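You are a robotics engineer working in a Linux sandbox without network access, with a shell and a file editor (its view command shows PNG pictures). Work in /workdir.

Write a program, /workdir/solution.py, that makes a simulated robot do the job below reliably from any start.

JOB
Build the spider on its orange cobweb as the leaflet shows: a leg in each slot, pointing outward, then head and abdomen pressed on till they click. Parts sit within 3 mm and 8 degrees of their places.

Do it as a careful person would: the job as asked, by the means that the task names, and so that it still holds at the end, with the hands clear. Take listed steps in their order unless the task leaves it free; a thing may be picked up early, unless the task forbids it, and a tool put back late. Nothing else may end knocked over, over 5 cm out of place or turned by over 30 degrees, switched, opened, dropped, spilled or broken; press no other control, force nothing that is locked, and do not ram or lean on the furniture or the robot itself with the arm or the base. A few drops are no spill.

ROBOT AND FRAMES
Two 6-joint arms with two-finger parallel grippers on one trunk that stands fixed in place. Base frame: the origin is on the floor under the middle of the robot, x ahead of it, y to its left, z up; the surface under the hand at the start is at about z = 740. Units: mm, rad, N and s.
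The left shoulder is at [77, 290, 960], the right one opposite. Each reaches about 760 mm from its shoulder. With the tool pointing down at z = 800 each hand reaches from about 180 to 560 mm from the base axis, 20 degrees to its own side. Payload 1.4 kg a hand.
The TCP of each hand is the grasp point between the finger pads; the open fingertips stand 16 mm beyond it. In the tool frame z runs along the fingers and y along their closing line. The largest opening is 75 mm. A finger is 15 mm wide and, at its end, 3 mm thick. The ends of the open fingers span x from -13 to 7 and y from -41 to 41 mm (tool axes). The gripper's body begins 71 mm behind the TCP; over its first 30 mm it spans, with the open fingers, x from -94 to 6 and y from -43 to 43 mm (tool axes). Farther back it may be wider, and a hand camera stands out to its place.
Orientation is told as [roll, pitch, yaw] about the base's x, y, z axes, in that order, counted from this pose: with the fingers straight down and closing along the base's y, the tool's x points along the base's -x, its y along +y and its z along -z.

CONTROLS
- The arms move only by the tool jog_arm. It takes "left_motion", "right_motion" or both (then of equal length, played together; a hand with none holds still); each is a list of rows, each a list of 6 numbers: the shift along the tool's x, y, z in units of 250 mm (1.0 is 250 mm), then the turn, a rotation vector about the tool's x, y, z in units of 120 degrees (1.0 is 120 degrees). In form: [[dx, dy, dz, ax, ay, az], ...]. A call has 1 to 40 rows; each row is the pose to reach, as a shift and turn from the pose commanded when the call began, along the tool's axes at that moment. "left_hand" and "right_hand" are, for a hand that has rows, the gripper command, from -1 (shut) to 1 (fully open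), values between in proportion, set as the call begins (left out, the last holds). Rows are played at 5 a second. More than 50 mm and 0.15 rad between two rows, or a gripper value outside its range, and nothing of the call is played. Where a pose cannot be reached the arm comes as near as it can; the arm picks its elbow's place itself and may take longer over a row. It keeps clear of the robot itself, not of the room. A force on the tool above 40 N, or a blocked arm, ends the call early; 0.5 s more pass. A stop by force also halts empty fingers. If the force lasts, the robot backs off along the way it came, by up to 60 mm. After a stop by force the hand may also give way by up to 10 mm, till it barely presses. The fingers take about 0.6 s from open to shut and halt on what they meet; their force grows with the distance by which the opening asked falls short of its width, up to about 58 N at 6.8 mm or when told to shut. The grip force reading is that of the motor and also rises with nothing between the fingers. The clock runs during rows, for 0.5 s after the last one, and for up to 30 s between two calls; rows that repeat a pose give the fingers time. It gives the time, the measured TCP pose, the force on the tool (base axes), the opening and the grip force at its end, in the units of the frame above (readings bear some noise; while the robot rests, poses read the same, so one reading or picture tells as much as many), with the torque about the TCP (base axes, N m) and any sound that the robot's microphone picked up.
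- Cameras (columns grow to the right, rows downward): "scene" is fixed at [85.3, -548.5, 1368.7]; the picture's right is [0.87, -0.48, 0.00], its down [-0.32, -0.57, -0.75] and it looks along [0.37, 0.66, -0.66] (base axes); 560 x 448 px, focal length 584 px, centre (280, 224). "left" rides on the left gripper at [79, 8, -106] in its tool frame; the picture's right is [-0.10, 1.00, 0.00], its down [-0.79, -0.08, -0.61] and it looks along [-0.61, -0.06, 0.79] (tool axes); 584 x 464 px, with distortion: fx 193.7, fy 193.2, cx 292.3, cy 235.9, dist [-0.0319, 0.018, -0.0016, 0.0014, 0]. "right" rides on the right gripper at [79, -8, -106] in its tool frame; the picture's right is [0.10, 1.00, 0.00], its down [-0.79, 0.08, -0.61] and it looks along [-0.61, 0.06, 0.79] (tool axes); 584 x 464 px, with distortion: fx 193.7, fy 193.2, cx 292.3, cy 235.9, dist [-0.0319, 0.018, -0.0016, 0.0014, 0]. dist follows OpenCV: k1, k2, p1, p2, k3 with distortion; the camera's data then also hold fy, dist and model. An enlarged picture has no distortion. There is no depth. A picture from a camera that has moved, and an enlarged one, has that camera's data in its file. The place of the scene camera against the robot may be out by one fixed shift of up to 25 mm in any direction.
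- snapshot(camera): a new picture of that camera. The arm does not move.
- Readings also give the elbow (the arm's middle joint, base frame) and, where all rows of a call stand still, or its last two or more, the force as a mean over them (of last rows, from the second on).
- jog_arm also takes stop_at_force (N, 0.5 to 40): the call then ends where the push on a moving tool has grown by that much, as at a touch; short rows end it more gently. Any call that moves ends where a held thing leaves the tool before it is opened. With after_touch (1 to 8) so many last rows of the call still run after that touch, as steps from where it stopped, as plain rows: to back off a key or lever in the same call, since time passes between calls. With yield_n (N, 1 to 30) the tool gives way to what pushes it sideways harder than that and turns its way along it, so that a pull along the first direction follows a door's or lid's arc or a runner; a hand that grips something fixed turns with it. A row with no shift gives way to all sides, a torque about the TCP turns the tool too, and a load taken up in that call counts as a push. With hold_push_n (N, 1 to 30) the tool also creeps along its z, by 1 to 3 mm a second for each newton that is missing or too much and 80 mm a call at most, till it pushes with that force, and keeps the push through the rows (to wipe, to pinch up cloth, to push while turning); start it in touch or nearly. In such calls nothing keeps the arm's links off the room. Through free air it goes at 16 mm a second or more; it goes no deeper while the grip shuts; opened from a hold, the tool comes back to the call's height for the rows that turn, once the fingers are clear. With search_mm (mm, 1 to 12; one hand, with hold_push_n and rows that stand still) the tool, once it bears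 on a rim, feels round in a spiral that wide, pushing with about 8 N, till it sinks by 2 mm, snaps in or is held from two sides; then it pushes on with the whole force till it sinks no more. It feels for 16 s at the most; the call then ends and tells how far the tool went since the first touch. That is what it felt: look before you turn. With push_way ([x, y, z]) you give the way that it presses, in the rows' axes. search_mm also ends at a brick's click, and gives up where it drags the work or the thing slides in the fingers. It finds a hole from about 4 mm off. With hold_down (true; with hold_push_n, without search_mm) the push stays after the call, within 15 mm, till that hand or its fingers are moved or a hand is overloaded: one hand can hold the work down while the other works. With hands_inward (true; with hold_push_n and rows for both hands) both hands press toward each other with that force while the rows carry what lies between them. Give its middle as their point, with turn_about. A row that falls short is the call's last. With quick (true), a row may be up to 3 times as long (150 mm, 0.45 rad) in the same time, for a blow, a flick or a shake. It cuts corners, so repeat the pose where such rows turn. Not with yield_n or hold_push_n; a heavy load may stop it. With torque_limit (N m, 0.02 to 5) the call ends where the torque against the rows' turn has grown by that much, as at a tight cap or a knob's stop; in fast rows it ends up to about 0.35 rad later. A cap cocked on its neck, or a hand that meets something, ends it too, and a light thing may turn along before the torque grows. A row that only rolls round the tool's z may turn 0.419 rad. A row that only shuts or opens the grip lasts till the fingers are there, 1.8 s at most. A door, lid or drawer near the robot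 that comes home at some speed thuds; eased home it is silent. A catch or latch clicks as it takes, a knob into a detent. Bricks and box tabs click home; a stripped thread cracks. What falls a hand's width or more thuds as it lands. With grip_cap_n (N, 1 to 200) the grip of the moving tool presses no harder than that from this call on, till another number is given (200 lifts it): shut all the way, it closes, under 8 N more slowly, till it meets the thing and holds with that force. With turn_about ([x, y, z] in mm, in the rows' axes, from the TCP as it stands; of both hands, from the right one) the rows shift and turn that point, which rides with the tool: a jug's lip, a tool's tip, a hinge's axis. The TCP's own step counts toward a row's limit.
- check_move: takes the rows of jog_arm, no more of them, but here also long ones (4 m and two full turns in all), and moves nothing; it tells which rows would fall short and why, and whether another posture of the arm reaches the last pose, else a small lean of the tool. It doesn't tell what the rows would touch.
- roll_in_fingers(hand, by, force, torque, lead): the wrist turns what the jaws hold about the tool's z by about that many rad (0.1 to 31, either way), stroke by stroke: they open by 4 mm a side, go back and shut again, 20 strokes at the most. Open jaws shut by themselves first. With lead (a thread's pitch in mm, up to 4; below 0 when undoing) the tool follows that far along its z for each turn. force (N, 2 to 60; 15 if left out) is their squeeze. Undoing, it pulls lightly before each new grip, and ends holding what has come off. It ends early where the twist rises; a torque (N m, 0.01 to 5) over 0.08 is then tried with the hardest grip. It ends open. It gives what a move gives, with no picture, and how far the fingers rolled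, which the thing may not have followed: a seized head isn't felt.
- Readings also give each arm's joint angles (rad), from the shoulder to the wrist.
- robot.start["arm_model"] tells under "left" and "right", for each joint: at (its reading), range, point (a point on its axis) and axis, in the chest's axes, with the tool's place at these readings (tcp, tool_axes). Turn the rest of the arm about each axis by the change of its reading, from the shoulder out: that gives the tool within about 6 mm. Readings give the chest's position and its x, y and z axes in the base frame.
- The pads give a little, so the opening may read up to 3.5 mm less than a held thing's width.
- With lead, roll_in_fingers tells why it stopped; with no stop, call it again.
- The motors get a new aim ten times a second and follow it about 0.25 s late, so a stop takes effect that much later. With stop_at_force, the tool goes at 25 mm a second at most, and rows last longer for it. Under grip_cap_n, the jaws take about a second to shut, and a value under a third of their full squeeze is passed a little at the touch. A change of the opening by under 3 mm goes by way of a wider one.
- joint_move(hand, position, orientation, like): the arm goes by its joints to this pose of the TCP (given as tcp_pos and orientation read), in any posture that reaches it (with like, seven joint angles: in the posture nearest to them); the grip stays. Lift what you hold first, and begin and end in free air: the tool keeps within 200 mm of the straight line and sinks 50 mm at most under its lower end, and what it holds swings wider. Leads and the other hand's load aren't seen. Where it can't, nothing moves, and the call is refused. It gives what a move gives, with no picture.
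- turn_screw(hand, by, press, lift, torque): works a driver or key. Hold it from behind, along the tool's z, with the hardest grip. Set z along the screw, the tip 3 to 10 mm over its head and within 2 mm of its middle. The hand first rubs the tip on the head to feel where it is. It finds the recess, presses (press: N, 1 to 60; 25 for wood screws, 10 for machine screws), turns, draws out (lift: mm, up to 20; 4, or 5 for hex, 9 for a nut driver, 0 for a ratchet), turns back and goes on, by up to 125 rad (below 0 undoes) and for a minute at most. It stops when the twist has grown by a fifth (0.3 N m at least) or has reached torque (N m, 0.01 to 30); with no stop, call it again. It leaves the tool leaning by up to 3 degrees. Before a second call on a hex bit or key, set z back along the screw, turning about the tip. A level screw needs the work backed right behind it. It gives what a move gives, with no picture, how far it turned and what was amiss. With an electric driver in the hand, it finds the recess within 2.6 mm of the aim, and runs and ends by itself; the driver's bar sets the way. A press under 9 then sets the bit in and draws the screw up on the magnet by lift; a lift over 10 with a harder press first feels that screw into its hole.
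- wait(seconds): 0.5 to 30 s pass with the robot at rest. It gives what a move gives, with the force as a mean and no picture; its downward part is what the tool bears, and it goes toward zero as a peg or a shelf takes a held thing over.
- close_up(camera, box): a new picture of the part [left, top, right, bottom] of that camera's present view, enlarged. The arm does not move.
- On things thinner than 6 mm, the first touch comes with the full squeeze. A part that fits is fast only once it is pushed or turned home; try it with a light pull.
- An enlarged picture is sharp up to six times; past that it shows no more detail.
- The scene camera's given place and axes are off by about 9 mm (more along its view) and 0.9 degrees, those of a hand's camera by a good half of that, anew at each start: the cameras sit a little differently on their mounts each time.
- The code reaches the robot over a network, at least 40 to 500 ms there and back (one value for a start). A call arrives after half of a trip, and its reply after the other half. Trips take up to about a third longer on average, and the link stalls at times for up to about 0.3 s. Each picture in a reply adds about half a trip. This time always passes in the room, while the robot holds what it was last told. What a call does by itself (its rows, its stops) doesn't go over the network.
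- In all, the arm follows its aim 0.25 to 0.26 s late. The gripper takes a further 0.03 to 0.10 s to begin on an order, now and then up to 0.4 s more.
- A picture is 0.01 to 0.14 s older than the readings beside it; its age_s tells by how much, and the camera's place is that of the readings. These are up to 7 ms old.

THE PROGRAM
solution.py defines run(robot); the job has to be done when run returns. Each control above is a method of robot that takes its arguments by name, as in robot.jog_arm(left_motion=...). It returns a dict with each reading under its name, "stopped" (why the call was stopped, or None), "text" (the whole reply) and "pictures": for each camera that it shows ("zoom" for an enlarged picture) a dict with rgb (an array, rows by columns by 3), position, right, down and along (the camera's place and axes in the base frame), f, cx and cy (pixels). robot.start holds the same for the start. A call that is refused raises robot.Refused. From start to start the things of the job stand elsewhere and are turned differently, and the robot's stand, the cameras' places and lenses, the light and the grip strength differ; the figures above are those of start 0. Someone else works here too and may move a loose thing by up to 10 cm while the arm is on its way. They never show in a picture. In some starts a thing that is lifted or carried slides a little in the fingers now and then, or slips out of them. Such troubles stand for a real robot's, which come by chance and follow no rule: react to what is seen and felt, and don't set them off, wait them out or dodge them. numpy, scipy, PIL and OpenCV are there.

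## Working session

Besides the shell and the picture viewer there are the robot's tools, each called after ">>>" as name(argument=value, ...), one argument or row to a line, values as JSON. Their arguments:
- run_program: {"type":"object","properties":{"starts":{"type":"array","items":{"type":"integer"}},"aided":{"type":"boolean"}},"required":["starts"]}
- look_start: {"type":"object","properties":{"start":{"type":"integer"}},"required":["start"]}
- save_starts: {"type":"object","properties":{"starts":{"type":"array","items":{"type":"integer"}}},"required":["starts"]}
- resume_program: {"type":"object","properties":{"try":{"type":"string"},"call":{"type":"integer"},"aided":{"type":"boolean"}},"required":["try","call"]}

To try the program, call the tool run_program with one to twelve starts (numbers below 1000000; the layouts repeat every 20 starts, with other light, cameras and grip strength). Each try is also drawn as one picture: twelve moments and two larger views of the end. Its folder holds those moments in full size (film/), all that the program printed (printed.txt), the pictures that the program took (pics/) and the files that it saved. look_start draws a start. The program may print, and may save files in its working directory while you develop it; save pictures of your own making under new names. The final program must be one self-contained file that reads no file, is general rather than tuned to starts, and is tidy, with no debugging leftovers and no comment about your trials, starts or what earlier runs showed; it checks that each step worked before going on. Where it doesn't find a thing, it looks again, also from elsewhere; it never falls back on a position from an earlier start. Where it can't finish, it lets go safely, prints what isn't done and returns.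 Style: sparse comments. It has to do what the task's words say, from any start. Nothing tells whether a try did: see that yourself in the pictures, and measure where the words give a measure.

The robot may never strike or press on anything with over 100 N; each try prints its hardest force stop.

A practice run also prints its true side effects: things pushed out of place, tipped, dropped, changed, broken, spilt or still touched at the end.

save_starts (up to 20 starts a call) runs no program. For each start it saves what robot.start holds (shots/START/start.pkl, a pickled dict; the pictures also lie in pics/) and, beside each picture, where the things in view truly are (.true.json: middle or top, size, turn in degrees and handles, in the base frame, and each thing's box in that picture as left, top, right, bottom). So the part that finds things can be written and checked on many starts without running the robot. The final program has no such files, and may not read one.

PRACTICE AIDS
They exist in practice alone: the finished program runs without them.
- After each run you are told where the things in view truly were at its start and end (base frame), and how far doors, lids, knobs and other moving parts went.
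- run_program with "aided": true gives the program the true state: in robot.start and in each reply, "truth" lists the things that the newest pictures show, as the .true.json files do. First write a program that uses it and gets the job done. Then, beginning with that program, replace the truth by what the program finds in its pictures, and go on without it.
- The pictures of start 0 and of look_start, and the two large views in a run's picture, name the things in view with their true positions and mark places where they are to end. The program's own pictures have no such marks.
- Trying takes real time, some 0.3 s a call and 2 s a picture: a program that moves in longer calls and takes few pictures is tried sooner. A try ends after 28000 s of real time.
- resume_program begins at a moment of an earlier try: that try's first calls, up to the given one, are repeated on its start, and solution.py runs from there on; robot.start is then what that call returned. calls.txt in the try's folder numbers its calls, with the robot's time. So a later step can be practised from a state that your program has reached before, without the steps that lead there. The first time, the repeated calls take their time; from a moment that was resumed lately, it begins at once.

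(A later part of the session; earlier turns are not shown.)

```bash
cd /workdir; cat src/c_models.py src/d_find.py
```

```text
# ---------------------------------------------------------------- the kit's parts (mm, origin on the table)

PLATE, DISC, NECK, PEG = 4.0, 23.75, 31.3, 40.5
POST_Y, POST = 62.0, 15.6
SLOT_R = 25.0
SLOTS = np.radians([230, 198, 166, 134, -50, -18, 14, 46])


def circle(r, z, n=48, phase=0.0):
    a = phase + 2 * np.pi * np.arange(n) / n
    return np.c_[r * np.cos(a), r * np.sin(a), np.full(n, float(z))]


def ring_marks(r, z, kind, n=48):
    u = circle(1, 0, n)
    return marks(circle(r, z, n), np.cross(EZ, u), u, kind)


def polygon(V, kind, gap, trim=1.0):
    return [segment(a, b, np.cross(b - a, EZ), kind, gap, trim) for a, b in zip(V, np.roll(V, -1, 0))]


def chosen(group, ok):
    return group[0][ok], group[1][ok], group[2][ok], group[3]


def behind_body(X, eye):
    hidden = np.zeros(len(X), bool)
    for y, r, top in ((0, 36, DISC), (0, 17.5, NECK), (0, 8, PEG), (POST_Y, 13.5, POST), (POST_Y, 8, POST + 9)):
        a = X[:, :2] - [0, y]
        d = (eye[:2] - X[:, :2]) * np.clip((top - X[:, 2]) / (eye[2] - X[:, 2]), 0, 1)[:, None]
        s = np.clip(-(a * d).sum(1) / ((d * d).sum(1) + 1e-9), 0, 1)
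        hidden |= (np.linalg.norm(a + s[:, None] * d, axis=1) < r) & (X[:, 2] < top - 1)
    return hidden


def web_threads():
    groups, sag = [], 1 - np.array([0, 0.116, 0.169, 0.169, 0.116, 0])
    for a in (15 + 30 * np.arange(12)) * DEG:
        u = np.array([np.cos(a), np.sin(a), 0])
        r = (np.arange(3, 7)[:, None] + [0.3, 0.55, 0.75]).reshape(-1, 1) * 94 / 7
        groups.append(marks(r * u + PLATE * EZ, u, np.cross(EZ, u), "thread"))
        b = a + np.arange(6) * 6 * DEG
        for r in np.arange(3, 8) * 94 / 7:
            V = np.c_[r * sag * np.cos(b), r * sag * np.sin(b), np.full(6, PLATE)]
            d = unit(np.diff(V, axis=0))
            groups.append(marks((V[1:] + V[:-1]) / 2, d, np.cross(EZ, d), "thread"))
    return merged(groups)[0]


THREADS = web_threads()
RIM = merged(polygon(circle(100, PLATE, 12, 15 * DEG), "orange", 8, 5))[0]
SLOT_RIMS = merged([g for a in SLOTS for g in polygon(
    np.array([[-5.3, -3.3, DISC], [5.3, -3.3, DISC], [5.3, 3.3, DISC], [-5.3, 3.3, DISC]]) @ rot(EZ * a).T
    + SLOT_R * rot(EZ * a)[:, 0], "any", 2.5)])[0]


def disc_edge(eye):
    g = ring_marks(34.2, DISC, "purple")
    return chosen(g, ((eye - g[0]) * g[2]).sum(1) < 0)


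def web_outline(eye):
    return [ring_marks(98.3, PLATE - 1, "orange", 90), disc_edge(eye)]


def web_model(eye):
    far = chosen(RIM, ((eye - RIM[0]) * RIM[2]).sum(1) < 0)
    return [chosen(g, ~behind_body(g[0], eye)) for g in (THREADS, far)] + [disc_edge(eye)]


def web_and_slots(eye):
    return web_model(eye) + [chosen(SLOT_RIMS, ~behind_body(SLOT_RIMS[0], eye))]



def silhouette(V, eye, kind, n):
    """Outline of the convex body with the corners V."""
    v = unit(V.mean(0) - eye)
    e = unit(np.cross(v, [0.3, 1, 0.1]))
    P = (V - eye) @ np.c_[e, np.cross(v, e)] / ((V - eye) @ v)[:, None]
    rim = cv2.convexHull((P * 1000).astype(np.float32), returnPoints=False).ravel()
    angle = np.arctan2(P[rim, 1], P[rim, 0])
    X = np.stack([np.interp(np.arange(n) * 2 * np.pi / n, angle, c, period=2 * np.pi) for c in V[rim].T], 1)
    Y = (X - eye) / ((X - eye) @ v)[:, None]
    along = unit(np.roll(Y, -1, 0) - np.roll(Y, 1, 0))
    return marks(X, along, np.cross(along, v), kind)


def box_edges(low, high, eye, kind, crease, gap):
    corner, groups = np.array([low, high], float), []
    for i, j, k in ((0, 1, 2), (1, 2, 0), (2, 0, 1)):
        for s, t in itertools.product((0, 1), repeat=2):
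            ends = corner.copy()
            ends[:, j], ends[:, k] = corner[s, j], corner[t, k]
            m, n = np.eye(3)[j] * (2 * s - 1), np.eye(3)[k] * (2 * t - 1)
            v = unit(eye - ends.mean(0))
            if (m @ v) * (n @ v) < 0:
                groups.append(segment(*ends, m + n, kind, gap, 1.0))
            elif crease and min(m @ v, n @ v) > 0.1:
                groups.append(segment(*ends, m + n, crease, gap, 1.0))
    return groups


def box_depth(X, low, high):
    return np.maximum(np.subtract(low, X), X - np.asarray(high)).max(-1)


# A leg's origin lies under its tab, level with its foot; x points outward.
TAB = (-4.84, -3.0, 8.5), (4.84, 3.0, 26.7)
HIP, KNEE, ANKLE, FOOT = np.array([[3.3, 0, 23.8], [30.2, 0, 59.4], [54.0, 0, 29.3], [61.7, 0, 2.2]])
LIMBS = ((HIP, KNEE, (3.95, 3.95), (4.25, 4.25)), (KNEE, ANKLE, (4.36, 3.08), (4.0, 4.0)),
         (ANKLE, FOOT, (3.14, 2.35), (3.94, 3.01)))
RACK = (-9.05, -77.9, 0.0), (9.05, 77.9, 18.5)
BERTHS = (-63.0, -21.0, 21.0, 63.0)
ROUNDING = 2.5


def leg_depth(X):
    d = box_depth(X, *TAB)
    for a, b, radius, half in LIMBS:
        Y = X * [1, 0, 1] - a
        t = np.clip(Y @ (b - a) / ((b - a) @ (b - a)), 0, 1)
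        u = np.linalg.norm(Y - t[..., None] * (b - a), axis=-1) - np.interp(t, (0, 1), radius)
        w = np.abs(X[..., 1]) - np.interp(t, (0, 1), half)
        d = np.minimum(d, np.hypot(np.maximum(u + ROUNDING, 0), np.maximum(w + ROUNDING, 0)) - ROUNDING)
    return d


def limb_skin(m, radius, half):
    flat_part = (np.reshape(radius, (-1, 1)) - ROUNDING) * m * [1, 0, 1] / np.sqrt(1.003 - m[:, 1:2] ** 2)
    return flat_part + (np.reshape(half, (-1, 1)) - ROUNDING) * np.tanh(m[:, 1:2] * 20) * EY + ROUNDING * m


def in_sight(group, eye, depth, start=0.0):
    X = group[0]
    line = X[:, None] + np.arange(start, 70, 2.0)[None, :, None] * unit(eye - X)[:, None]
    return chosen(group, depth(line).min(1) > -0.3)


def leg_model(eye):
    groups = box_edges(*TAB, eye, "black", None, 1.1)
    t = np.linspace(0.15, 0.85, 12)
    for a, b, radius, half in LIMBS:
        C = a + t[:, None] * (b - a)
        m = unit(np.cross(b - a, eye - C))
        for s in (m, -m):
            skin = limb_skin(s, np.interp(t, (0, 1), radius), np.interp(t, (0, 1), half))
            groups.append(marks(C + skin, unit(b - a), s, "black"))
    for c, radius, half in ((KNEE, 5.77, 4.42), (FOOT, 2.35, 3.01)):
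        v = unit(eye - c)
        e = unit(np.cross(v, EY + 0.01))
        m = circle(1, 0, 16)[:, :2] @ [e, np.cross(v, e)]
        groups.append(marks(c + limb_skin(m, radius, half), np.cross(v, m), m, "black"))
    return [in_sight(merged(groups)[0], eye, leg_depth, -70)]


def rack_model(berths):
    def model(eye):
        groups = box_edges(*RACK, eye, "wood", "wood", 3.3)
        for y in berths:
            X, along, out, kind = leg_model(eye - y * EY)[0]
            groups.append(in_sight((X + y * EY, along, out, kind), eye, lambda Y: box_depth(Y, *RACK)))
        return merged(groups)
    return model


# Head and abdomen face their -y.
QUARTER = np.linspace(0, 1.5, 16)
HEAD = np.vstack([circle(23.3, 0, 64)]
                 + [circle(23.3 * np.cos(a) ** 1.17, 12.5 + 14.5 * np.sin(a) ** 1.17, 64) for a in QUARTER])
BALL = np.vstack([circle(np.cos(a), np.sin(a), 64) for a in np.r_[-QUARTER, QUARTER]])
BELLY, BELLY_Z = np.array([25.0, 31.0, 22.46]), 19.54
ABDOMEN = BALL * BELLY + BELLY_Z * EZ


def head_eye(side, azimuth, r, z, rise, radius, height):
    turn = rot(EZ * (side * azimuth - 90) * DEG)
    R = turn @ rot(EY * (90 - rise) * DEG)
    return (BALL[BALL[:, 2] >= 0][::3] * [radius, radius, height]) @ R.T + turn @ [r, 0, z], R[:, 2]


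def belly_spot(y, half_x, half_y):
    S = circle(1, 0, 20) * [half_x, half_y, 0] + y * EY
    S[:, 2] = BELLY[2] * np.sqrt(1 - ((S / BELLY) ** 2).sum(1))
    n = unit(S.mean(0) / BELLY ** 2)
    return S + BELLY_Z * EZ + 0.45 * n, n


EYES = [head_eye(s, *size) for s in (1, -1)
        for size in ((22.3, 21.57, 16.6, 41, 5.12, 3.33), (50.6, 20.12, 18.75, 49, 2.86, 2.19))]
SPOTS = [belly_spot(*s) for s in ((-16.2, 4.35, 2.59), (-5.0, 6.97, 4.49), (8.09, 8.77, 5.78), (20.24, 5.75, 3.18))]


def head_model(eye):
    eyes = [silhouette(V, eye, "lime", 20) for V, n in EYES if n @ unit(eye - V[0]) > 0.15]
    return merged([silhouette(HEAD, eye, "purple", 90)] + eyes)


def abdomen_model(eye):
    spots = [marks(S, np.roll(S, 1, 0) - np.roll(S, -1, 0), S - S.mean(0), "orange")
             for S, n in SPOTS if n @ unit(eye - S[0]) > 0.25]
    return merged([silhouette(ABDOMEN, eye, "black", 100)] + spots)


# One finger in the tool's axes, y counted from its inner face: the edge toward the camera and the far edge.
FINGER_NEAR = np.array([[6.8, 2.63, 15.66], [7.17, 7.52, -12.83], [7.48, 18.67, -40.0], [7.7, 28.0, -62.0]])
FINGER_FAR = np.array([[-4.9, -0.07, 14.04], [-22.2, 0.38, -4.97], [-52.4, 2.47, -40.0], [-90.0, 4.0, -62.0]])


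def both_fingers(V, width):
    return [(V + width / 2 * EY) * [1, s, 1] for s in (1, -1)]


def finger_model(width):
    groups = []
    for s, near, far in zip((1, -1), both_fingers(FINGER_NEAR, width), both_fingers(FINGER_FAR, width)):
        groups += [segment(near[i], near[i + 1], s * EY, "black", 2, 1.5) for i in (0, 1)]
        groups += [segment(far[i], far[i + 1], -s * EY, "black", 2, 1.0) for i in (0, 1)]
        tip = near[0] + np.linspace(0.4, 0.6, 9)[:, None] * [-1.64, -2.63 * s, 0.34]
        groups.append(marks(tip, EY, EZ + EX, "black"))
    groups = merged(groups)
    return lambda eye: groups


# ---------------------------------------------------------------- bulk, for keeping clear

def beads(V, gap):
    return np.vstack([np.linspace(a, b, int(norm(b - a) / gap) + 2) for a, b in zip(V[:-1], V[1:])])


def lattice(x, y, z):
    return np.array(list(itertools.product(x, y, z)), float)


def hand_bulk(width):
    edges = (FINGER_NEAR, FINGER_NEAR * [1, 0, 1], FINGER_FAR, FINGER_FAR + 3 * EY, (FINGER_NEAR + FINGER_FAR) / 2)
    fingers = both_fingers(np.vstack([beads(V, 6) for V in edges]), width)
    body = lattice(np.linspace(-94, 6, 6), np.linspace(-50, 50, 6), (-68, -101))
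    camera = lattice((35, 65, 100), (-28, 0, 28), (-88, -125))
    return np.vstack(fingers + [body, camera, circle(36, -170, 12) - 43 * EX])


LEG_SPINE = beads(np.array([[0, 0, 12], [0, 0, 22], HIP, KNEE, ANKLE, FOOT]), 4)
LEG_BULK = np.vstack([LEG_SPINE + 4.3 * d for d in (EX, -EX, EY, -EY, EZ)] + [KNEE + 5.8 * BALL[::97]])
RACK_BULK = lattice((-9, 0, 9), np.linspace(-78, 78, 32), (9, 18.5))
BULK = {
    "web": np.vstack([circle(r, PLATE, 2 * r // 3) for r in range(40, 101, 10)]
                     + [circle(34, 14), circle(34, DISC), circle(26, DISC), circle(17, NECK, 24), circle(7, PEG, 8),
                        circle(12, POST, 16) + POST_Y * EY, circle(7, POST + 9, 8) + POST_Y * EY]),
    "head": HEAD[::5],
    "abdomen": ABDOMEN[::5],
}


# ---------------------------------------------------------------- finding things anywhere in a picture

CELL = 3.0
FIELD = lattice(np.arange(90, 790, CELL), np.arange(-450, 450, CELL), (TABLE,)).reshape(234, 300, 3)


def colour_at(view, T, X, test):
    """A colour test at those model points that show in the picture."""
    Y = apply(T, X)
    uv = view.project(Y)
    ok = view.inside(uv) & (Y[:, 2] > 20)
    return test(view.sample(uv[ok])) if ok.any() else np.zeros(0)


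def scan(view, camera, template, turns=(0,), keep=3, floor=0.3):
    """Places on the table that best match template, a list of (image, model points, weight)."""
    plans, rim = {}, 34

    def plan(k, z):
        if (k, z) not in plans:
            Y = apply(inv(camera), FIELD + z * EZ)
            uv = view.project(Y).astype(np.float32)
            seen = view.inside(uv) & (Y[..., 2] > 20)
            plans[k, z] = cv2.remap(np.float32(template[k][0]), uv, None, cv2.INTER_LINEAR) * seen
        return plans[k, z]

    rows, columns = FIELD.shape[0] - 2 * rim, FIELD.shape[1] - 2 * rim
    score = np.zeros((len(turns), rows, columns), np.float32)
    for layer, turn in zip(score, turns):
        for k, (_, X, weight) in enumerate(template):
            for x, y, z in X @ rot(EZ * turn).T:
                i, j = rim + int(round(x / CELL)), rim + int(round(y / CELL))
                layer += np.float32(weight / len(X)) * plan(k, 6 * round(z / 6))[i:i + rows, j:j + columns]
    cells, found = FIELD[rim:-rim, rim:-rim], []
    while len(found) < keep and score.max() > floor:
        t, i, j = np.unravel_index(np.argmax(score), score.shape)
        found.append(inv(camera) @ flat(*cells[i, j, :2], turns[t]))
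        score[:, np.linalg.norm(cells - cells[i, j], axis=-1) < 50] = 0
    return found


def darkness(view, size):
    """How much darker each pixel is than the surroundings, for things up to size pixels wide."""
    level = cv2.GaussianBlur(bright(view.rgb), (0, 0), 0.7)
    around = cv2.morphologyEx(level, cv2.MORPH_CLOSE, np.ones((size, size), np.uint8))
    return ramp(level / (around + 1), 0.75, 0.5)


def on_table(camera, r, slack=25):
    T = camera @ r.T
    return abs(T[2, 3] - TABLE) < slack and tilt(T) < 8 * DEG


def pixels(view, T, mm):
    return [int(np.clip(r * view.f[0] / norm(T[:3, 3]), 3, 60)) for r in mm]


def settle_web(view, T, sigma):
    """Fits the outline, then the threads; the heading is right but for a multiple of 30 degrees."""
    T = fit(view, web_outline, T, sigma, reaches=pixels(view, T, (22, 14, 8, 4))).T
    turns = [T @ flat(0, 0, a * DEG, 0) for a in range(-15, 15, 3)]
    reach = min(12, *pixels(view, T, (3,)))
    S = max((fit(view, web_model, S, sigma, reaches=(reach,)) for S in turns), key=lambda r: r.hits).T
    return fit(view, web_model, S, sigma, reaches=(reach, reach, 4, 3, 3))


def post_side(view, T):
    spot = np.vstack([circle(r, POST, 8) for r in (3, 8)]) + POST_Y * EY
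    turns = [T @ flat(0, 0, k * 30 * DEG, 0) for k in range(12)]
    score = np.array([colour_at(view, S, spot, lambda c: purple(c) - 0.5 * orange(c)).sum() / len(spot)
                      - behind_body(spot - POST_Y * EY + apply(inv(T) @ S, POST_Y * EY) + 12 * EZ, inv(T)[:3, 3]).mean()
                      for S in turns])
    best, second = np.argsort(-score)[:2]
    return turns[best] if score[best] > 0.35 and score[best] > score[second] + 0.3 else None


def spot_web(view, camera):
    return scan(view, camera, [(purple(view.rgb), np.vstack([circle(8, DISC, 4), circle(28, 18, 12)]), 0.5),
                               (orange(view.rgb), np.vstack([circle(70, 0, 12), circle(86, 0, 12)]), 0.5)], floor=0.45)


def spot_racks(view, camera):
    thin, spine = darkness(view, 15), beads(np.array([HIP + 0.3 * (KNEE - HIP), KNEE, ANKLE, FOOT]), 14)
    legs = np.vstack([spine + y * EY for y in BERTHS])
    gaps = np.vstack([spine[::2] + y * EY for y in (-84, -42, 0, 42, 84)])
    bar = lattice((-3,), (-73, -42, 0, 42, 73), (18,))
    return scan(view, camera, [(thin, legs, 0.8), (thin, gaps, -0.6), (wood(view.rgb), bar, 0.2)],
                np.arange(0, 360, 6) * DEG, keep=4, floor=0.4)


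def spot_head(view, camera):
    skin, web = purple(view.rgb), orange(view.rgb) * (1 - wood(view.rgb))
    return scan(view, camera, [(skin + lime(view.rgb), circle(16, 12, 12), 0.6), (skin, circle(7, 12, 6), 0.4),
                               (skin, circle(34, 12, 16), -1.0), (web, circle(40, 12, 16), -0.4)], floor=0.4)


def spot_abdomen(view, camera):
    dark = darkness(view, 71)
    spots = orange(view.rgb) * (1 - wood(view.rgb))
    return scan(view, camera, [(dark, np.vstack([circle(9, 18, 6), circle(19, 18, 12)]), 1.0),
                               (spots, lattice((-6, 0, 6), (-6, 0, 6), (42,)), 0.4),
                               (dark, circle(46, 18, 16), -0.7)], keep=4, floor=0.4)


def face_points(name, eye):
    if name == "head":
        return [V[::9] * 0.5 + V.mean(0) * 0.5 + n for V, n in EYES if n @ unit(eye - V[0]) > 0.1], lime
    return [S * 0.7 + S.mean(0) * 0.3 for S, n in SPOTS if n @ unit(eye - S[0]) > 0.2], orange


MODELS = {"head": head_model, "abdomen": abdomen_model}


def settle_part(view, name, T, sigma):
    """Fits head or abdomen from a guess of its place alone."""
    model = MODELS[name]
    rim = lambda eye: [g for g in model(eye) if g[3] in ("purple", "black")]
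    S = search(view, rim, T, sigma, 14).T
    S = fit(view, rim, S, sigma, T, pixels(view, T, (6, 3, 1))).T
    turns = [S @ flat(0, 0, a * DEG, 0) for a in range(0, 360, 6)]
    score = []
    for S in turns:
        patches, test = face_points(name, inv(S)[:3, 3])
        score.append(sum((colour_at(view, S, X, test) - 0.4).sum() / len(X) for X in patches))
    score = np.array(score)
    tops = [k for k in np.argsort(-score) if score[k] >= max(score[k - 1], score[(k + 1) % len(turns)])][:3]
    fits = [fit(view, model, turns[k], sigma, reaches=pixels(view, T, (5, 4, 2, 1, 0, 0))) for k in tops]
    return max(fits, key=lambda r: r.hits)
```

```bash
cd /workdir; cat src/e_chain.py src/f_arm.py
```

```text
# ---------------------------------------------------------------- kinematics

class Chain:
    """Closed form of one arm: swing, shoulder, elbow, wrist, side and roll."""

    def __init__(self, model, chest):
        point = np.array(model["point"], float) + chest
        axis = unit(np.array(model["axis"][6], float))
        hub = point[6] + axis * ((point[5] - point[6]) @ axis)
        upper, fore = point[3] - point[1], point[4] - point[3]
        self.base = np.r_[point[0, :2], point[1, 2]]
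        self.offset = norm(point[1] - self.base)
        self.upper, self.fore, self.link = norm(upper), norm(fore), norm(hub - point[4])
        self.hub = np.array(model["tool_axes"], float) @ (hub - np.array(model["tcp"]) - chest)
        crook = model["at"][3] - np.arccos(unit(upper) @ unit(fore))
        span = np.array(model["range"], float)
        self.range = np.array([(-2.0, 2.0), span[1], (-1.0, span[3, 1] - crook), span[4] + crook,
                               span[5] - np.pi / 2, span[6]])

    def tool(self, q):
        T = pose(self.base, rot(EZ * q[0])) @ pose(self.offset * EX, rot(EY * q[1]))
        T = T @ pose(self.upper * EZ, rot(EY * q[2])) @ pose(self.fore * EZ, rot(EY * q[3]))
        return T @ pose(self.link * EZ, rot(EX * q[4]) @ rot(EZ * q[5])) @ pose(-self.hub)

    def solve(self, T):
        """Joint angles for any number of poses, and the room left to a limit (rad, or 100 mm of reach)."""
        hub = T[..., :3, 3] + T[..., :3, :3] @ self.hub - self.base
        swing = np.arctan2(hub[..., 1], hub[..., 0])
        c, s = np.cos(swing)[..., None], np.sin(swing)[..., None]
        out, across = c * T[..., 0, :3] + s * T[..., 1, :3], c * T[..., 1, :3] - s * T[..., 0, :3]
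        pitch = np.arctan2(out[..., 2], T[..., 2, 2]) % (2 * np.pi)
        r = np.hypot(hub[..., 0], hub[..., 1]) - self.offset - self.link * np.sin(pitch)
        z = hub[..., 2] - self.link * np.cos(pitch)
        far = np.hypot(r, z)
        elbow = np.arccos(np.clip((far ** 2 - self.upper ** 2 - self.fore ** 2) / (2 * self.upper * self.fore), -1, 1))
        shoulder = np.arctan2(r, z) - np.arctan2(self.fore * np.sin(elbow), self.upper + self.fore * np.cos(elbow))
        q = np.stack([swing, shoulder, elbow, pitch - shoulder - elbow, -np.arcsin(np.clip(across[..., 2], -1, 1)),
                      np.arctan2(across[..., 0], across[..., 1])], -1)
        return q, (self.upper + self.fore - far) / 100

    def room(self, T, slack=0.0):
        q, reach = self.solve(T)
        q = q - slack
        return np.minimum(np.minimum(q - self.range[:, 0], self.range[:, 1] - q).min(-1), reach)

    def offset_by(self, T, dq):
        q = self.solve(T)[0]
        return self.tool(q + dq) @ inv(self.tool(q)) @ T


# ---------------------------------------------------------------- one arm with its camera

ROW = np.r_[np.full(3, 250.0), np.full(3, 120 * DEG)]
CRUISE = TABLE + 140


class Trouble(Exception):
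    pass


class Link:
    """The robot, with its latest readings."""

    def __init__(self, robot):
        self.robot, self.readings = robot, dict(robot.start)

    def call(self, control, **arguments):
        reply = getattr(self.robot, control)(**arguments)
        self.readings.update(reply)
        return reply


class Arm:
    def __init__(self, link, name):
        start = link.readings
        self.link, self.name, self.side = link, name, 1 if name == "left" else -1
        self.chain = Chain(start["arm_model"][name], np.array(start["chest position"], float))
        self.offsets, self.gain, self.calibrated = np.zeros(6), np.ones(3), False
        self.lens = View(start["pictures"][name])
        self.mount = inv(self.read) @ camera_pose(start["pictures"][name])

    def reading(self, key):
        return np.array(self.link.readings[f"{self.name}_{key}"], float)

    @property
    def read(self):
        return pose(self.reading("tcp_pos"), Rotation.from_euler("xyz", self.reading("orientation")).as_matrix() @ DOWN)

    @property
    def tool(self):
        return self.chain.offset_by(self.read, self.offsets)

    @property
    def camera(self):
        return self.tool @ self.mount

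    @property
    def width(self):
        return float(self.reading("width"))

    def room(self, T):
        return self.chain.room(T, self.offsets)

    def eased(self, T, room=0.08):
        """T, tipped as little as needed to be within easy reach."""
        axis = rot(EZ * self.chain.solve(T)[0][0])[:, 1]
        tips = [pose(T[:3, 3], rot(axis * a * DEG) @ T[:3, :3]) for a in sorted(range(-40, 41, 2), key=abs)]
        return tips[int(np.argmax(np.minimum(self.room(np.array(tips)), room)))]

    def line(self, A, B, step):
        a, b = self.chain.solve(A)[0], self.chain.solve(B)[0]
        n = int(max(1, np.ceil(norm(B[:3, 3] - A[:3, 3]) / step), np.ceil(np.abs(b - a)[[0, 4, 5]].sum() / 0.11),
                    np.ceil(abs((b - a)[1:4].sum()) / 0.06)))
        return [pose(A[:3, 3] + t * (B[:3, 3] - A[:3, 3]), self.chain.tool(a + t * (b - a))[:3, :3])
                for t in np.arange(1, n + 1) / n]

    def play(self, poses, opening=None, **options):
        here = inv(self.read)
        rows = [untwist(here @ self.chain.offset_by(T, -self.offsets)) / ROW for T in poses]
        options[self.name + "_motion"] = [row.tolist() for row in rows]
        if opening is not None:
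            options[self.name + "_hand"] = float(np.clip(opening / 37.5 - 1, -1, 1))
        return self.link.call("jog_arm", **options)

    def move(self, *goals, step=25.0, opening=None):
        """Goes through the goals in free air."""
        path = [self.tool]
        for T in goals:
            path += self.line(path[-1], T, step)
        path = path[1:]
        while path:
            count = len(path) if len(path) <= 24 else min(24, len(path) // 2)
            piece, path = path[:count], path[count:]
            here = self.tool
            if norm(piece[0][:3, 3] - here[:3, 3]) > 45 or norm(rotvec(inv(here) @ piece[0])) > 0.13:
                piece = self.line(here, piece[0], step)[:12] + piece[1:]
            stopped = self.play(piece + piece[-1:], opening)["stopped"]
            opening = None
            if stopped:
                raise Trouble(f"the {self.name} arm was stopped: {stopped}")

    def settle(self, T, within=0.4, tries=4):
        for _ in range(tries):
            if norm((inv(self.tool) @ T)[:3, 3]) < within and norm(rotvec(inv(self.tool) @ T)) < 0.6 * DEG:
                break
            self.move(T, step=8)

    def overhead(self, T):
        return self.eased(shifted(T, EZ * max(0.0, CRUISE - T[2, 3])))

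    def travel(self, T, opening=None):
        """Up, across and down to T."""
        if opening is not None and abs(opening - self.width) < 1:
            opening = None
        self.move(self.overhead(self.tool), self.overhead(T), opening=opening)
        self.move(T, step=15)

    def park(self):
        T = pose((250, 390 * self.side, 960), facing(0))
        if norm(self.tool[:3, 3] - T[:3, 3]) > 60:
            self.move(self.overhead(self.tool), self.eased(T), step=35)

    def grip(self, opening):
        return self.play([self.tool] * 4, opening)

    def picture(self, at=None, radius=0.0, masked=True):
        """The whole view, or an enlargement round the point at."""
        if at is None:
            pic = self.link.call("snapshot", camera=self.name)["pictures"][self.name]
        else:
            p = apply(inv(self.camera), at)
            size = np.array([self.lens.w, self.lens.h])
            half = size / 2 * np.clip(2 * radius * self.lens.f[0] * norm(p) / max(p[2], 20) ** 2 / size[1], 1 / 6, 0.9)
            middle = np.clip(self.lens.project(p), half + 1, size - half - 1)
            box = [int(round(v)) for v in np.r_[middle - half, middle + half]]
            pic = self.link.call("close_up", camera=self.name, box=box)["pictures"]["zoom"]
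        view = View(pic, self.gain)
        if masked:
            view.mask = self.own_shape(view)
        return view

    def own_shape(self, view):
        mask = np.zeros((view.h, view.w), np.uint8)
        finger = np.stack([FINGER_NEAR, FINGER_NEAR * [1, 0, 1], FINGER_FAR], 1)
        pieces = [V for i in range(3) for V in both_fingers(finger[i:i + 2].reshape(-1, 3), self.width + 0.6)]
        for V in pieces + [lattice((-94, 8), (-58, 58), (-60, -104)), lattice((-80, -8), (-34, 34), (-100, -135))]:
            uv = np.clip(view.project(apply(inv(self.mount), V)), -3000, 3000)
            cv2.fillConvexPoly(mask, cv2.convexHull(np.round(uv).astype(np.int32)), 1)
        return cv2.dilate(mask, np.ones((5, 5), np.uint8))

    def calibrate(self):
        """Finds where the camera really sits from the outline of the open fingers."""
        view = self.picture(apply(self.tool, (7, 0, -4)), 47, masked=False)
        model, T, way = finger_model(self.width), inv(self.mount), unit(self.mount[:3, 3])
        guesses = [search(view, model, T @ pose(d * way), spread(8, 0.4), 16, keep=3).T for d in (-12, -6, 0, 6, 12)]
        r = max((fit(view, model, S, spread(6, 0.4), T) for S in guesses), key=lambda r: r.hits)
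        if r.share > 0.55:
            self.mount, self.calibrated = inv(r.T), True


class Chart:
    """Where things stand. Sightings of the web and the racks also teach the arms their joint offsets."""

    MARKS = ("web", "rack0", "rack1")

    def __init__(self, arms):
        self.arms, self.things = arms, {}
        self.cov = np.diag(np.r_[np.tile(np.array([0.8, 1.5, 2, 2.5, 2, 3]) * DEG, 2), np.ones(9)] ** 2)

    def index(self, name):
        return 12 + 3 * self.MARKS.index(name) + np.arange(3)

    def put(self, name, T):
        self.things[name] = levelled(T)
        if name in self.MARKS:
            self.loosen(name, 60, 20)

    def loosen(self, name, mm, deg):
        k = self.index(name)
        self.cov[k, k] += spread(mm, deg)[[0, 1, 5]] ** 2

    def sighted(self, arm, name, r):
        seen = arm.camera @ r.T
        if name not in self.things or (name == "web" and norm(seen[:2, 3] - self.things[name][:2, 3]) > 40):
            self.put(name, seen)

        def gap(A, B):
            return np.r_[A[:3, 3] - B[:3, 3], rotvec(A[:3, :3] @ B[:3, :3].T)]

        joints = 6 * self.arms.index(arm) + np.arange(6)
        self.cov[joints, joints] += (0.12 * DEG) ** 2
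        H = np.zeros((6, len(self.cov)))
        for k, dq in zip(joints, np.eye(6) * 1e-4):
            H[:, k] = gap(seen, arm.chain.offset_by(arm.read, arm.offsets + dq) @ arm.mount @ r.T) / 1e-4
        H[[0, 1, 5], self.index(name)] = 1
        turn, lever = np.kron(np.eye(2), seen[:3, :3]), np.eye(6)
        lever[:3, 3:] = np.cross(np.eye(3), seen[:3, 3] - arm.tool[:3, 3]).T
        noise = turn @ r.cov @ turn.T + lever @ np.diag(spread(1.2, 0.3) ** 2) @ lever.T
        K = self.cov @ H.T @ np.linalg.inv(H @ self.cov @ H.T + noise)
        x = K @ gap(seen, self.things[name])
        self.cov = self.cov - K @ H @ self.cov
        for k, a in enumerate(self.arms):
            a.offsets = a.offsets + x[6 * k:6 * k + 6]
        for mark in set(self.MARKS) & set(self.things):
            T, d = self.things[mark], x[self.index(mark)]
            self.things[mark] = flat(T[0, 3] + d[0], T[1, 3] + d[1], heading(T) + d[2])
```

```bash
cd /workdir; cat src/g_look.py src/h_legs.py src/z_debug.py src/x2.py src/x3.py
```

```text
# ---------------------------------------------------------------- looking for the kit

RACKS = ("rack0", "rack1")
PARTS = ("head", "abdomen")
# x, y, z of the left hand, its heading and its lean in degrees; the right hand mirrors them.
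LOOKOUTS = ((285, 125, 1050, -12, 20), (300, 140, 990, -10, 0), (400, 110, 980, -10, 22), (420, 170, 960, -80, 10),
            (330, 230, 970, -25, 10))


class Scout:
    def __init__(self, robot):
        self.link = Link(robot)
        self.arms = [Arm(self.link, name) for name in HANDS]
        self.chart = Chart(self.arms)
        self.things = self.chart.things
        self.racked = {}

    def balance(self, arm, view):
        """Takes the camera's colour cast from the palest things in its view."""
        c = view.rgb[(view.mask == 0) & (bright(view.rgb) < 250)]
        white = np.median(c[c.min(1) >= np.percentile(c.min(1), 88)], 0)
        arm.gain = arm.gain * np.array([1.07, 1.0, 0.94]) * white.mean() / white

    def find_web(self, arm, view):
        for T in spot_web(view, arm.camera):
            r = fit(view, web_outline, T, spread(25, 4), reaches=pixels(view, T, (22, 14, 8, 4)))
            if r.share < 0.25 or not on_table(arm.camera, r, 70):
                continue
            near = arm.picture((arm.camera @ r.T)[:3, 3], 112)
            r = settle_web(near, r.T, spread(25, 4))
            T = post_side(near, r.T)
            if r.share > 0.4 and r.hits > 100 and T is not None and on_table(arm.camera, r, 45):
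                self.chart.sighted(arm, "web", fit(near, web_and_slots, T, spread(25, 4), reaches=(3, 3)))
                return True
        return False

    def find_racks(self, arm, view):
        model, sigma = rack_model(BERTHS), spread(15, (2, 2, 6))
        for T in spot_racks(view, arm.camera):
            free = [n for n in RACKS if n not in self.things]
            middle = apply(arm.camera @ T, 20 * EX + 25 * EZ)
            if not free or any(norm(middle[:2] - self.things[n][:2, 3]) < 110 for n in RACKS if n not in free):
                continue
            near = arm.picture(middle, 110)
            guesses = [T @ pose(y * EY) for y in (0, -42, 42)]
            r = max((search(near, model, S, sigma, 14, (0, -4, 4), enough=0.6) for S in guesses), key=lambda r: r.hits)
            r = fit(near, model, r.T, sigma, reaches=(5, 3, 3))
            filled = [colour_at(near, r.T, LEG_SPINE[8:] + y * EY, lambda c: ramp(bright(c), 130, 100)) for y in BERTHS]
            if r.share > 0.4 and on_table(arm.camera, r) and all(len(f) > 8 and f.mean() > 0.6 for f in filled):
                self.chart.sighted(arm, free[0], r)
                self.racked[free[0]] = list(BERTHS)

    def find_part(self, arm, view, name):
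        sigma = spread((20, 20, 4), (1, 1, 20))
        for T in (spot_head if name == "head" else spot_abdomen)(view, arm.camera):
            p = (arm.camera @ T)[:3, 3]
            if any(norm(p[:2] - S[:2, 3]) < (90 if n == "web" else 30) for n, S in self.things.items()):
                continue
            if settle_part(view, name, T, sigma).share < 0.3:
                continue
            r = settle_part(arm.picture(p + 15 * EZ, 55), name, T, sigma)
            if r.share > 0.45 and on_table(arm.camera, r, 12):
                self.chart.put(name, arm.camera @ r.T)
                return

    def survey(self, wanted):
        """Looks from one place after another till all that is wanted is on the chart."""
        for x, y, z, yaw, lean in LOOKOUTS:
            for arm in self.arms:
                if all(n in self.things for n in wanted) and all(a.calibrated for a in self.arms):
                    return
                self.make_way(arm)
                T = pose((x, y * arm.side, z), facing(yaw * arm.side * DEG, lean * DEG))
                arm.move(arm.overhead(arm.tool), arm.eased(T), step=35, opening=75)
                fresh = not arm.calibrated
                if fresh:
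                    arm.calibrate()
                    if not arm.calibrated:
                        continue
                view = arm.picture()
                if fresh:
                    self.balance(arm, view)
                    view.rgb *= np.float32(arm.gain)
                if fresh or "web" not in self.things:
                    self.find_web(arm, view)
                if not all(n in self.things for n in RACKS):
                    self.find_racks(arm, view)
                for name in PARTS:
                    if name in wanted and name not in self.things:
                        self.find_part(arm, view, name)
        missing = [n for n in wanted if n not in self.things]
        if missing:
            raise Trouble("could not find: " + ", ".join(missing))

    def make_way(self, arm):
        for other in self.arms:
            if other is not arm:
                other.park()


# ---------------------------------------------------------------- the legs

def grasp(point, yaw, lean, pad):
    """Tool pose in a thing's axes that puts the spot pad of the fingers on its point."""
    return pose(point, facing(yaw, lean)) @ pose(-np.array(pad, float))


LEG_LEANS = np.arange(-20, 26, 5)
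LEG_GRASPS = np.array([grasp((6, 0, 30), 0, lean * DEG, (1, 0, 16)) for lean in LEG_LEANS])
LEG_SEATS = np.array([flat(0, 0, a, PLATE) @ pose(SLOT_R * EX) for a in SLOTS])
SLOT_DEPTH = DISC - PLATE - TAB[0][2]


def tab_model(eye):
    return merged(box_edges(*TAB, eye, "black", None, 0.5))


class Builder(Scout):
    def see_rack(self, arm, rack, y, radius, mm):
        T = inv(arm.camera) @ self.things[rack]
        view = arm.picture(apply(self.things[rack], (8, y, 22)), radius)
        r = search(view, rack_model(self.racked[rack]), T, spread(8, 1.2), mm, enough=0.6)
        say('rack', '%.2f %d' % (r.share, r.hits), untwist(inv(T) @ r.T) / spread(1, 1))
        if r.share < 0.3:
            raise Trouble("lost the rack")
        self.chart.sighted(arm, rack, r)
        return arm.camera @ r.T @ pose(y * EY)

    def see_web(self, arm, at, radius, mm):
        T = inv(arm.camera) @ self.things["web"]
        view = arm.picture(at, radius)
        r = search(view, web_and_slots, T, spread(8, 1.5), mm, enough=0.6)
        say('web', '%.2f %d' % (r.share, r.hits), untwist(inv(T) @ r.T) / spread(1, 1))
        self.chart.sighted(arm, "web", r)
        return view, arm.camera @ r.T

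    def pick_leg(self, arm, rack, y, G):
        arm.travel(shifted(self.things[rack] @ pose(y * EY) @ G, 50 * EZ), 30)
        leg = self.see_rack(arm, rack, y, 85, 14)
        arm.move(shifted(leg @ G, 42 * EZ), leg @ G, step=8)
        arm.settle(leg @ G, 0.8, 1)
        arm.grip(0)
        leg = self.see_rack(arm, rack, y, 60, 4)
        held = inv(arm.tool) @ leg
        say('held', untwist(G @ held) / spread(1, 1), arm.width)
        arm.move(shifted(arm.tool, 25 * EZ), step=6)
        self.racked[rack].remove(y)
        return held

    def insert_leg(self, arm, slot, held):
        v = untwist(LEG_GRASPS[4] @ held)
        held = inv(LEG_GRASPS[4]) @ twist(v * [1, 0, 1, 0, 1, 0])
        def goal(web, gap):
            return shifted(web @ LEG_SEATS[slot], (SLOT_DEPTH + gap) * EZ) @ inv(held)
        arm.travel(goal(self.things["web"], 36))
        for k, (radius, mm, gap) in enumerate(((70, 14, 8), (42, 4, 3), (36, 3, 1.5), (36, 2, 1.5), (36, 2, 1.5), (36, 2, None))):
            view, web = self.see_web(arm, apply(arm.tool @ held, (0, 0, 8)), radius, mm)
            T = inv(arm.mount) @ held
            r = search(view, tab_model, T, spread(0.8, 0.7), 2 if k else 3)
            say('tab', '%.2f' % r.share, untwist(inv(T) @ r.T) / spread(1, 1))
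            if k == 0:
                held = arm.mount @ r.T
            off = untwist(inv(web @ LEG_SEATS[slot]) @ arm.tool @ held)
            say('off', off / spread(1, 1) - [0, 0, SLOT_DEPTH, 0, 0, 0])
            if gap is None or (k >= 2 and np.abs(off[:2]).max() < 0.35):
                break
            arm.move(goal(web, gap), step=6)
            say('miss', (arm.tool - goal(web, gap))[:3, 3], arm.reading('contact_force'))
        o = arm.play(arm.line(arm.tool, shifted(arm.tool, -(off[2] + 2) * EZ), 2) + [shifted(arm.tool, -(off[2] + 2) * EZ)], stop_at_force=12)
        say('down', o['stopped'], arm.reading('contact_force'), o['text'][-150:] if 'sound' in o['text'].lower() or 'click' in o['text'] else '')
        view, web = self.see_web(arm, apply(arm.tool @ held, (0, 0, 8)), 42, 3)
        off = untwist(inv(web @ LEG_SEATS[slot]) @ arm.tool @ held)
        say('end', off / spread(1, 1))
        arm.grip(16)
        arm.move(shifted(arm.tool, 45 * EZ), step=8)


# ---- development hooks
import pickle as _pk, time as _tm, traceback as _tb
np.set_printoptions(precision=2, suppress=True, linewidth=170)
LOG = []
_call = Link.call
def _logged(self, control, **a):
    try:
        r = _call(self, control, **a)
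    except Exception as e:
        LOG.append((control, a, e.__class__.__name__ + ':' + str(e))); raise
    LOG.append((control, a, {k: ({c: {x: y for x, y in p.items() if x != 'rgb'} for c, p in v.items()} if k == 'pictures' else v) for k, v in r.items()}))
    return r
Link.call = _logged
def say(*a): print('#%d' % len(LOG), *a)
def fmt(T): return '(%.1f %.1f %.1f y%.1f t%.1f)' % (T[0, 3], T[1, 3], T[2, 3] - TABLE, heading(T) / DEG, tilt(T) / DEG)
def guarded(f):
    def run(robot):
        t = _tm.process_time()
        try: f(robot)
        except Exception: _tb.print_exc(file=__import__('sys').stdout)
        finally:
            if type(robot).__name__ != 'Replay': _pk.dump(({k: v for k, v in robot.start.items() if k != 'pictures'}, LOG), open('log.pkl', 'wb'))
            print('calls', len(LOG), 'pics', sum(c[0] in ('snapshot', 'close_up') for c in LOG), 'cpu %.0f' % (_tm.process_time() - t))
    return run
@guarded
def run(robot):
    j = Builder(robot)
    j.survey(("web",) + RACKS)
    for arm, slots in zip(j.arms, ((0, 1), (4, 5))):
        pass
    todo = list(range(8))
    for arm in j.arms[::-1]:
        rack = max(RACKS, key=lambda n: j.things[n][1, 3] * arm.side)
        j.make_way(arm)
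        for y in BERTHS[1:3]:
            slot = max(todo, key=lambda s: arm.room(j.things['web'] @ LEG_SEATS[s] @ LEG_GRASPS[4])); todo.remove(slot)
            say('LEG', arm.name, y, slot)
            j.insert_leg(arm, slot, j.pick_leg(arm, rack, y, LEG_GRASPS[4]))
    arm.picture()
@guarded
def run(robot):
    j = Scout(robot); rng = np.random.default_rng(0); out = []
    for arm in j.arms:
        j.make_way(arm)
        T0 = pose((400, 0, 850), facing(-arm.side * 60 * DEG)); arm.travel(T0)
        C = arm.read; q0 = arm.chain.solve(C)[0]; q = q0.copy()
        def go(qs, tag):
            nonlocal C
            P = [arm.chain.tool(a) for a in qs]
            j.link.call('jog_arm', **{arm.name + '_motion': [(untwist(inv(C) @ T) / ROW).tolist() for T in P]}); C = P[-1]
            out.append((arm.name, tag, qs[-1] - q0, arm.chain.solve(arm.read)[0] - q0, arm.reading('contact_force')))
        for s in [1] * 8 + [-1] * 14 + [1] * 8:
            q = q + s * 0.12 * DEG * np.array([1, 1, -1, 1, 1, 1]) * [1, 1, 1, 2, 2, 2]; go([q, q], 'step')
        for k in range(12):
            q = q0 + rng.uniform(-.4, .4, 6) * DEG
            go([q + np.array([1, 1, -1.5, 2, 2, 2]) * DEG * 0.7 * (-.75) ** i for i in range(9)] + [q], 'dither')
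        for k in range(12):
            q = q0 + rng.uniform(-.4, .4, 6) * DEG
            go([q - np.array([1, 1, -1.5, -2, 2, 2]) * DEG * a for a in (.5, 1, 1, .7, .45, .25, .1, 0, 0)], 'onside')
    _pk.dump(out, open('out.pkl', 'wb'))
```

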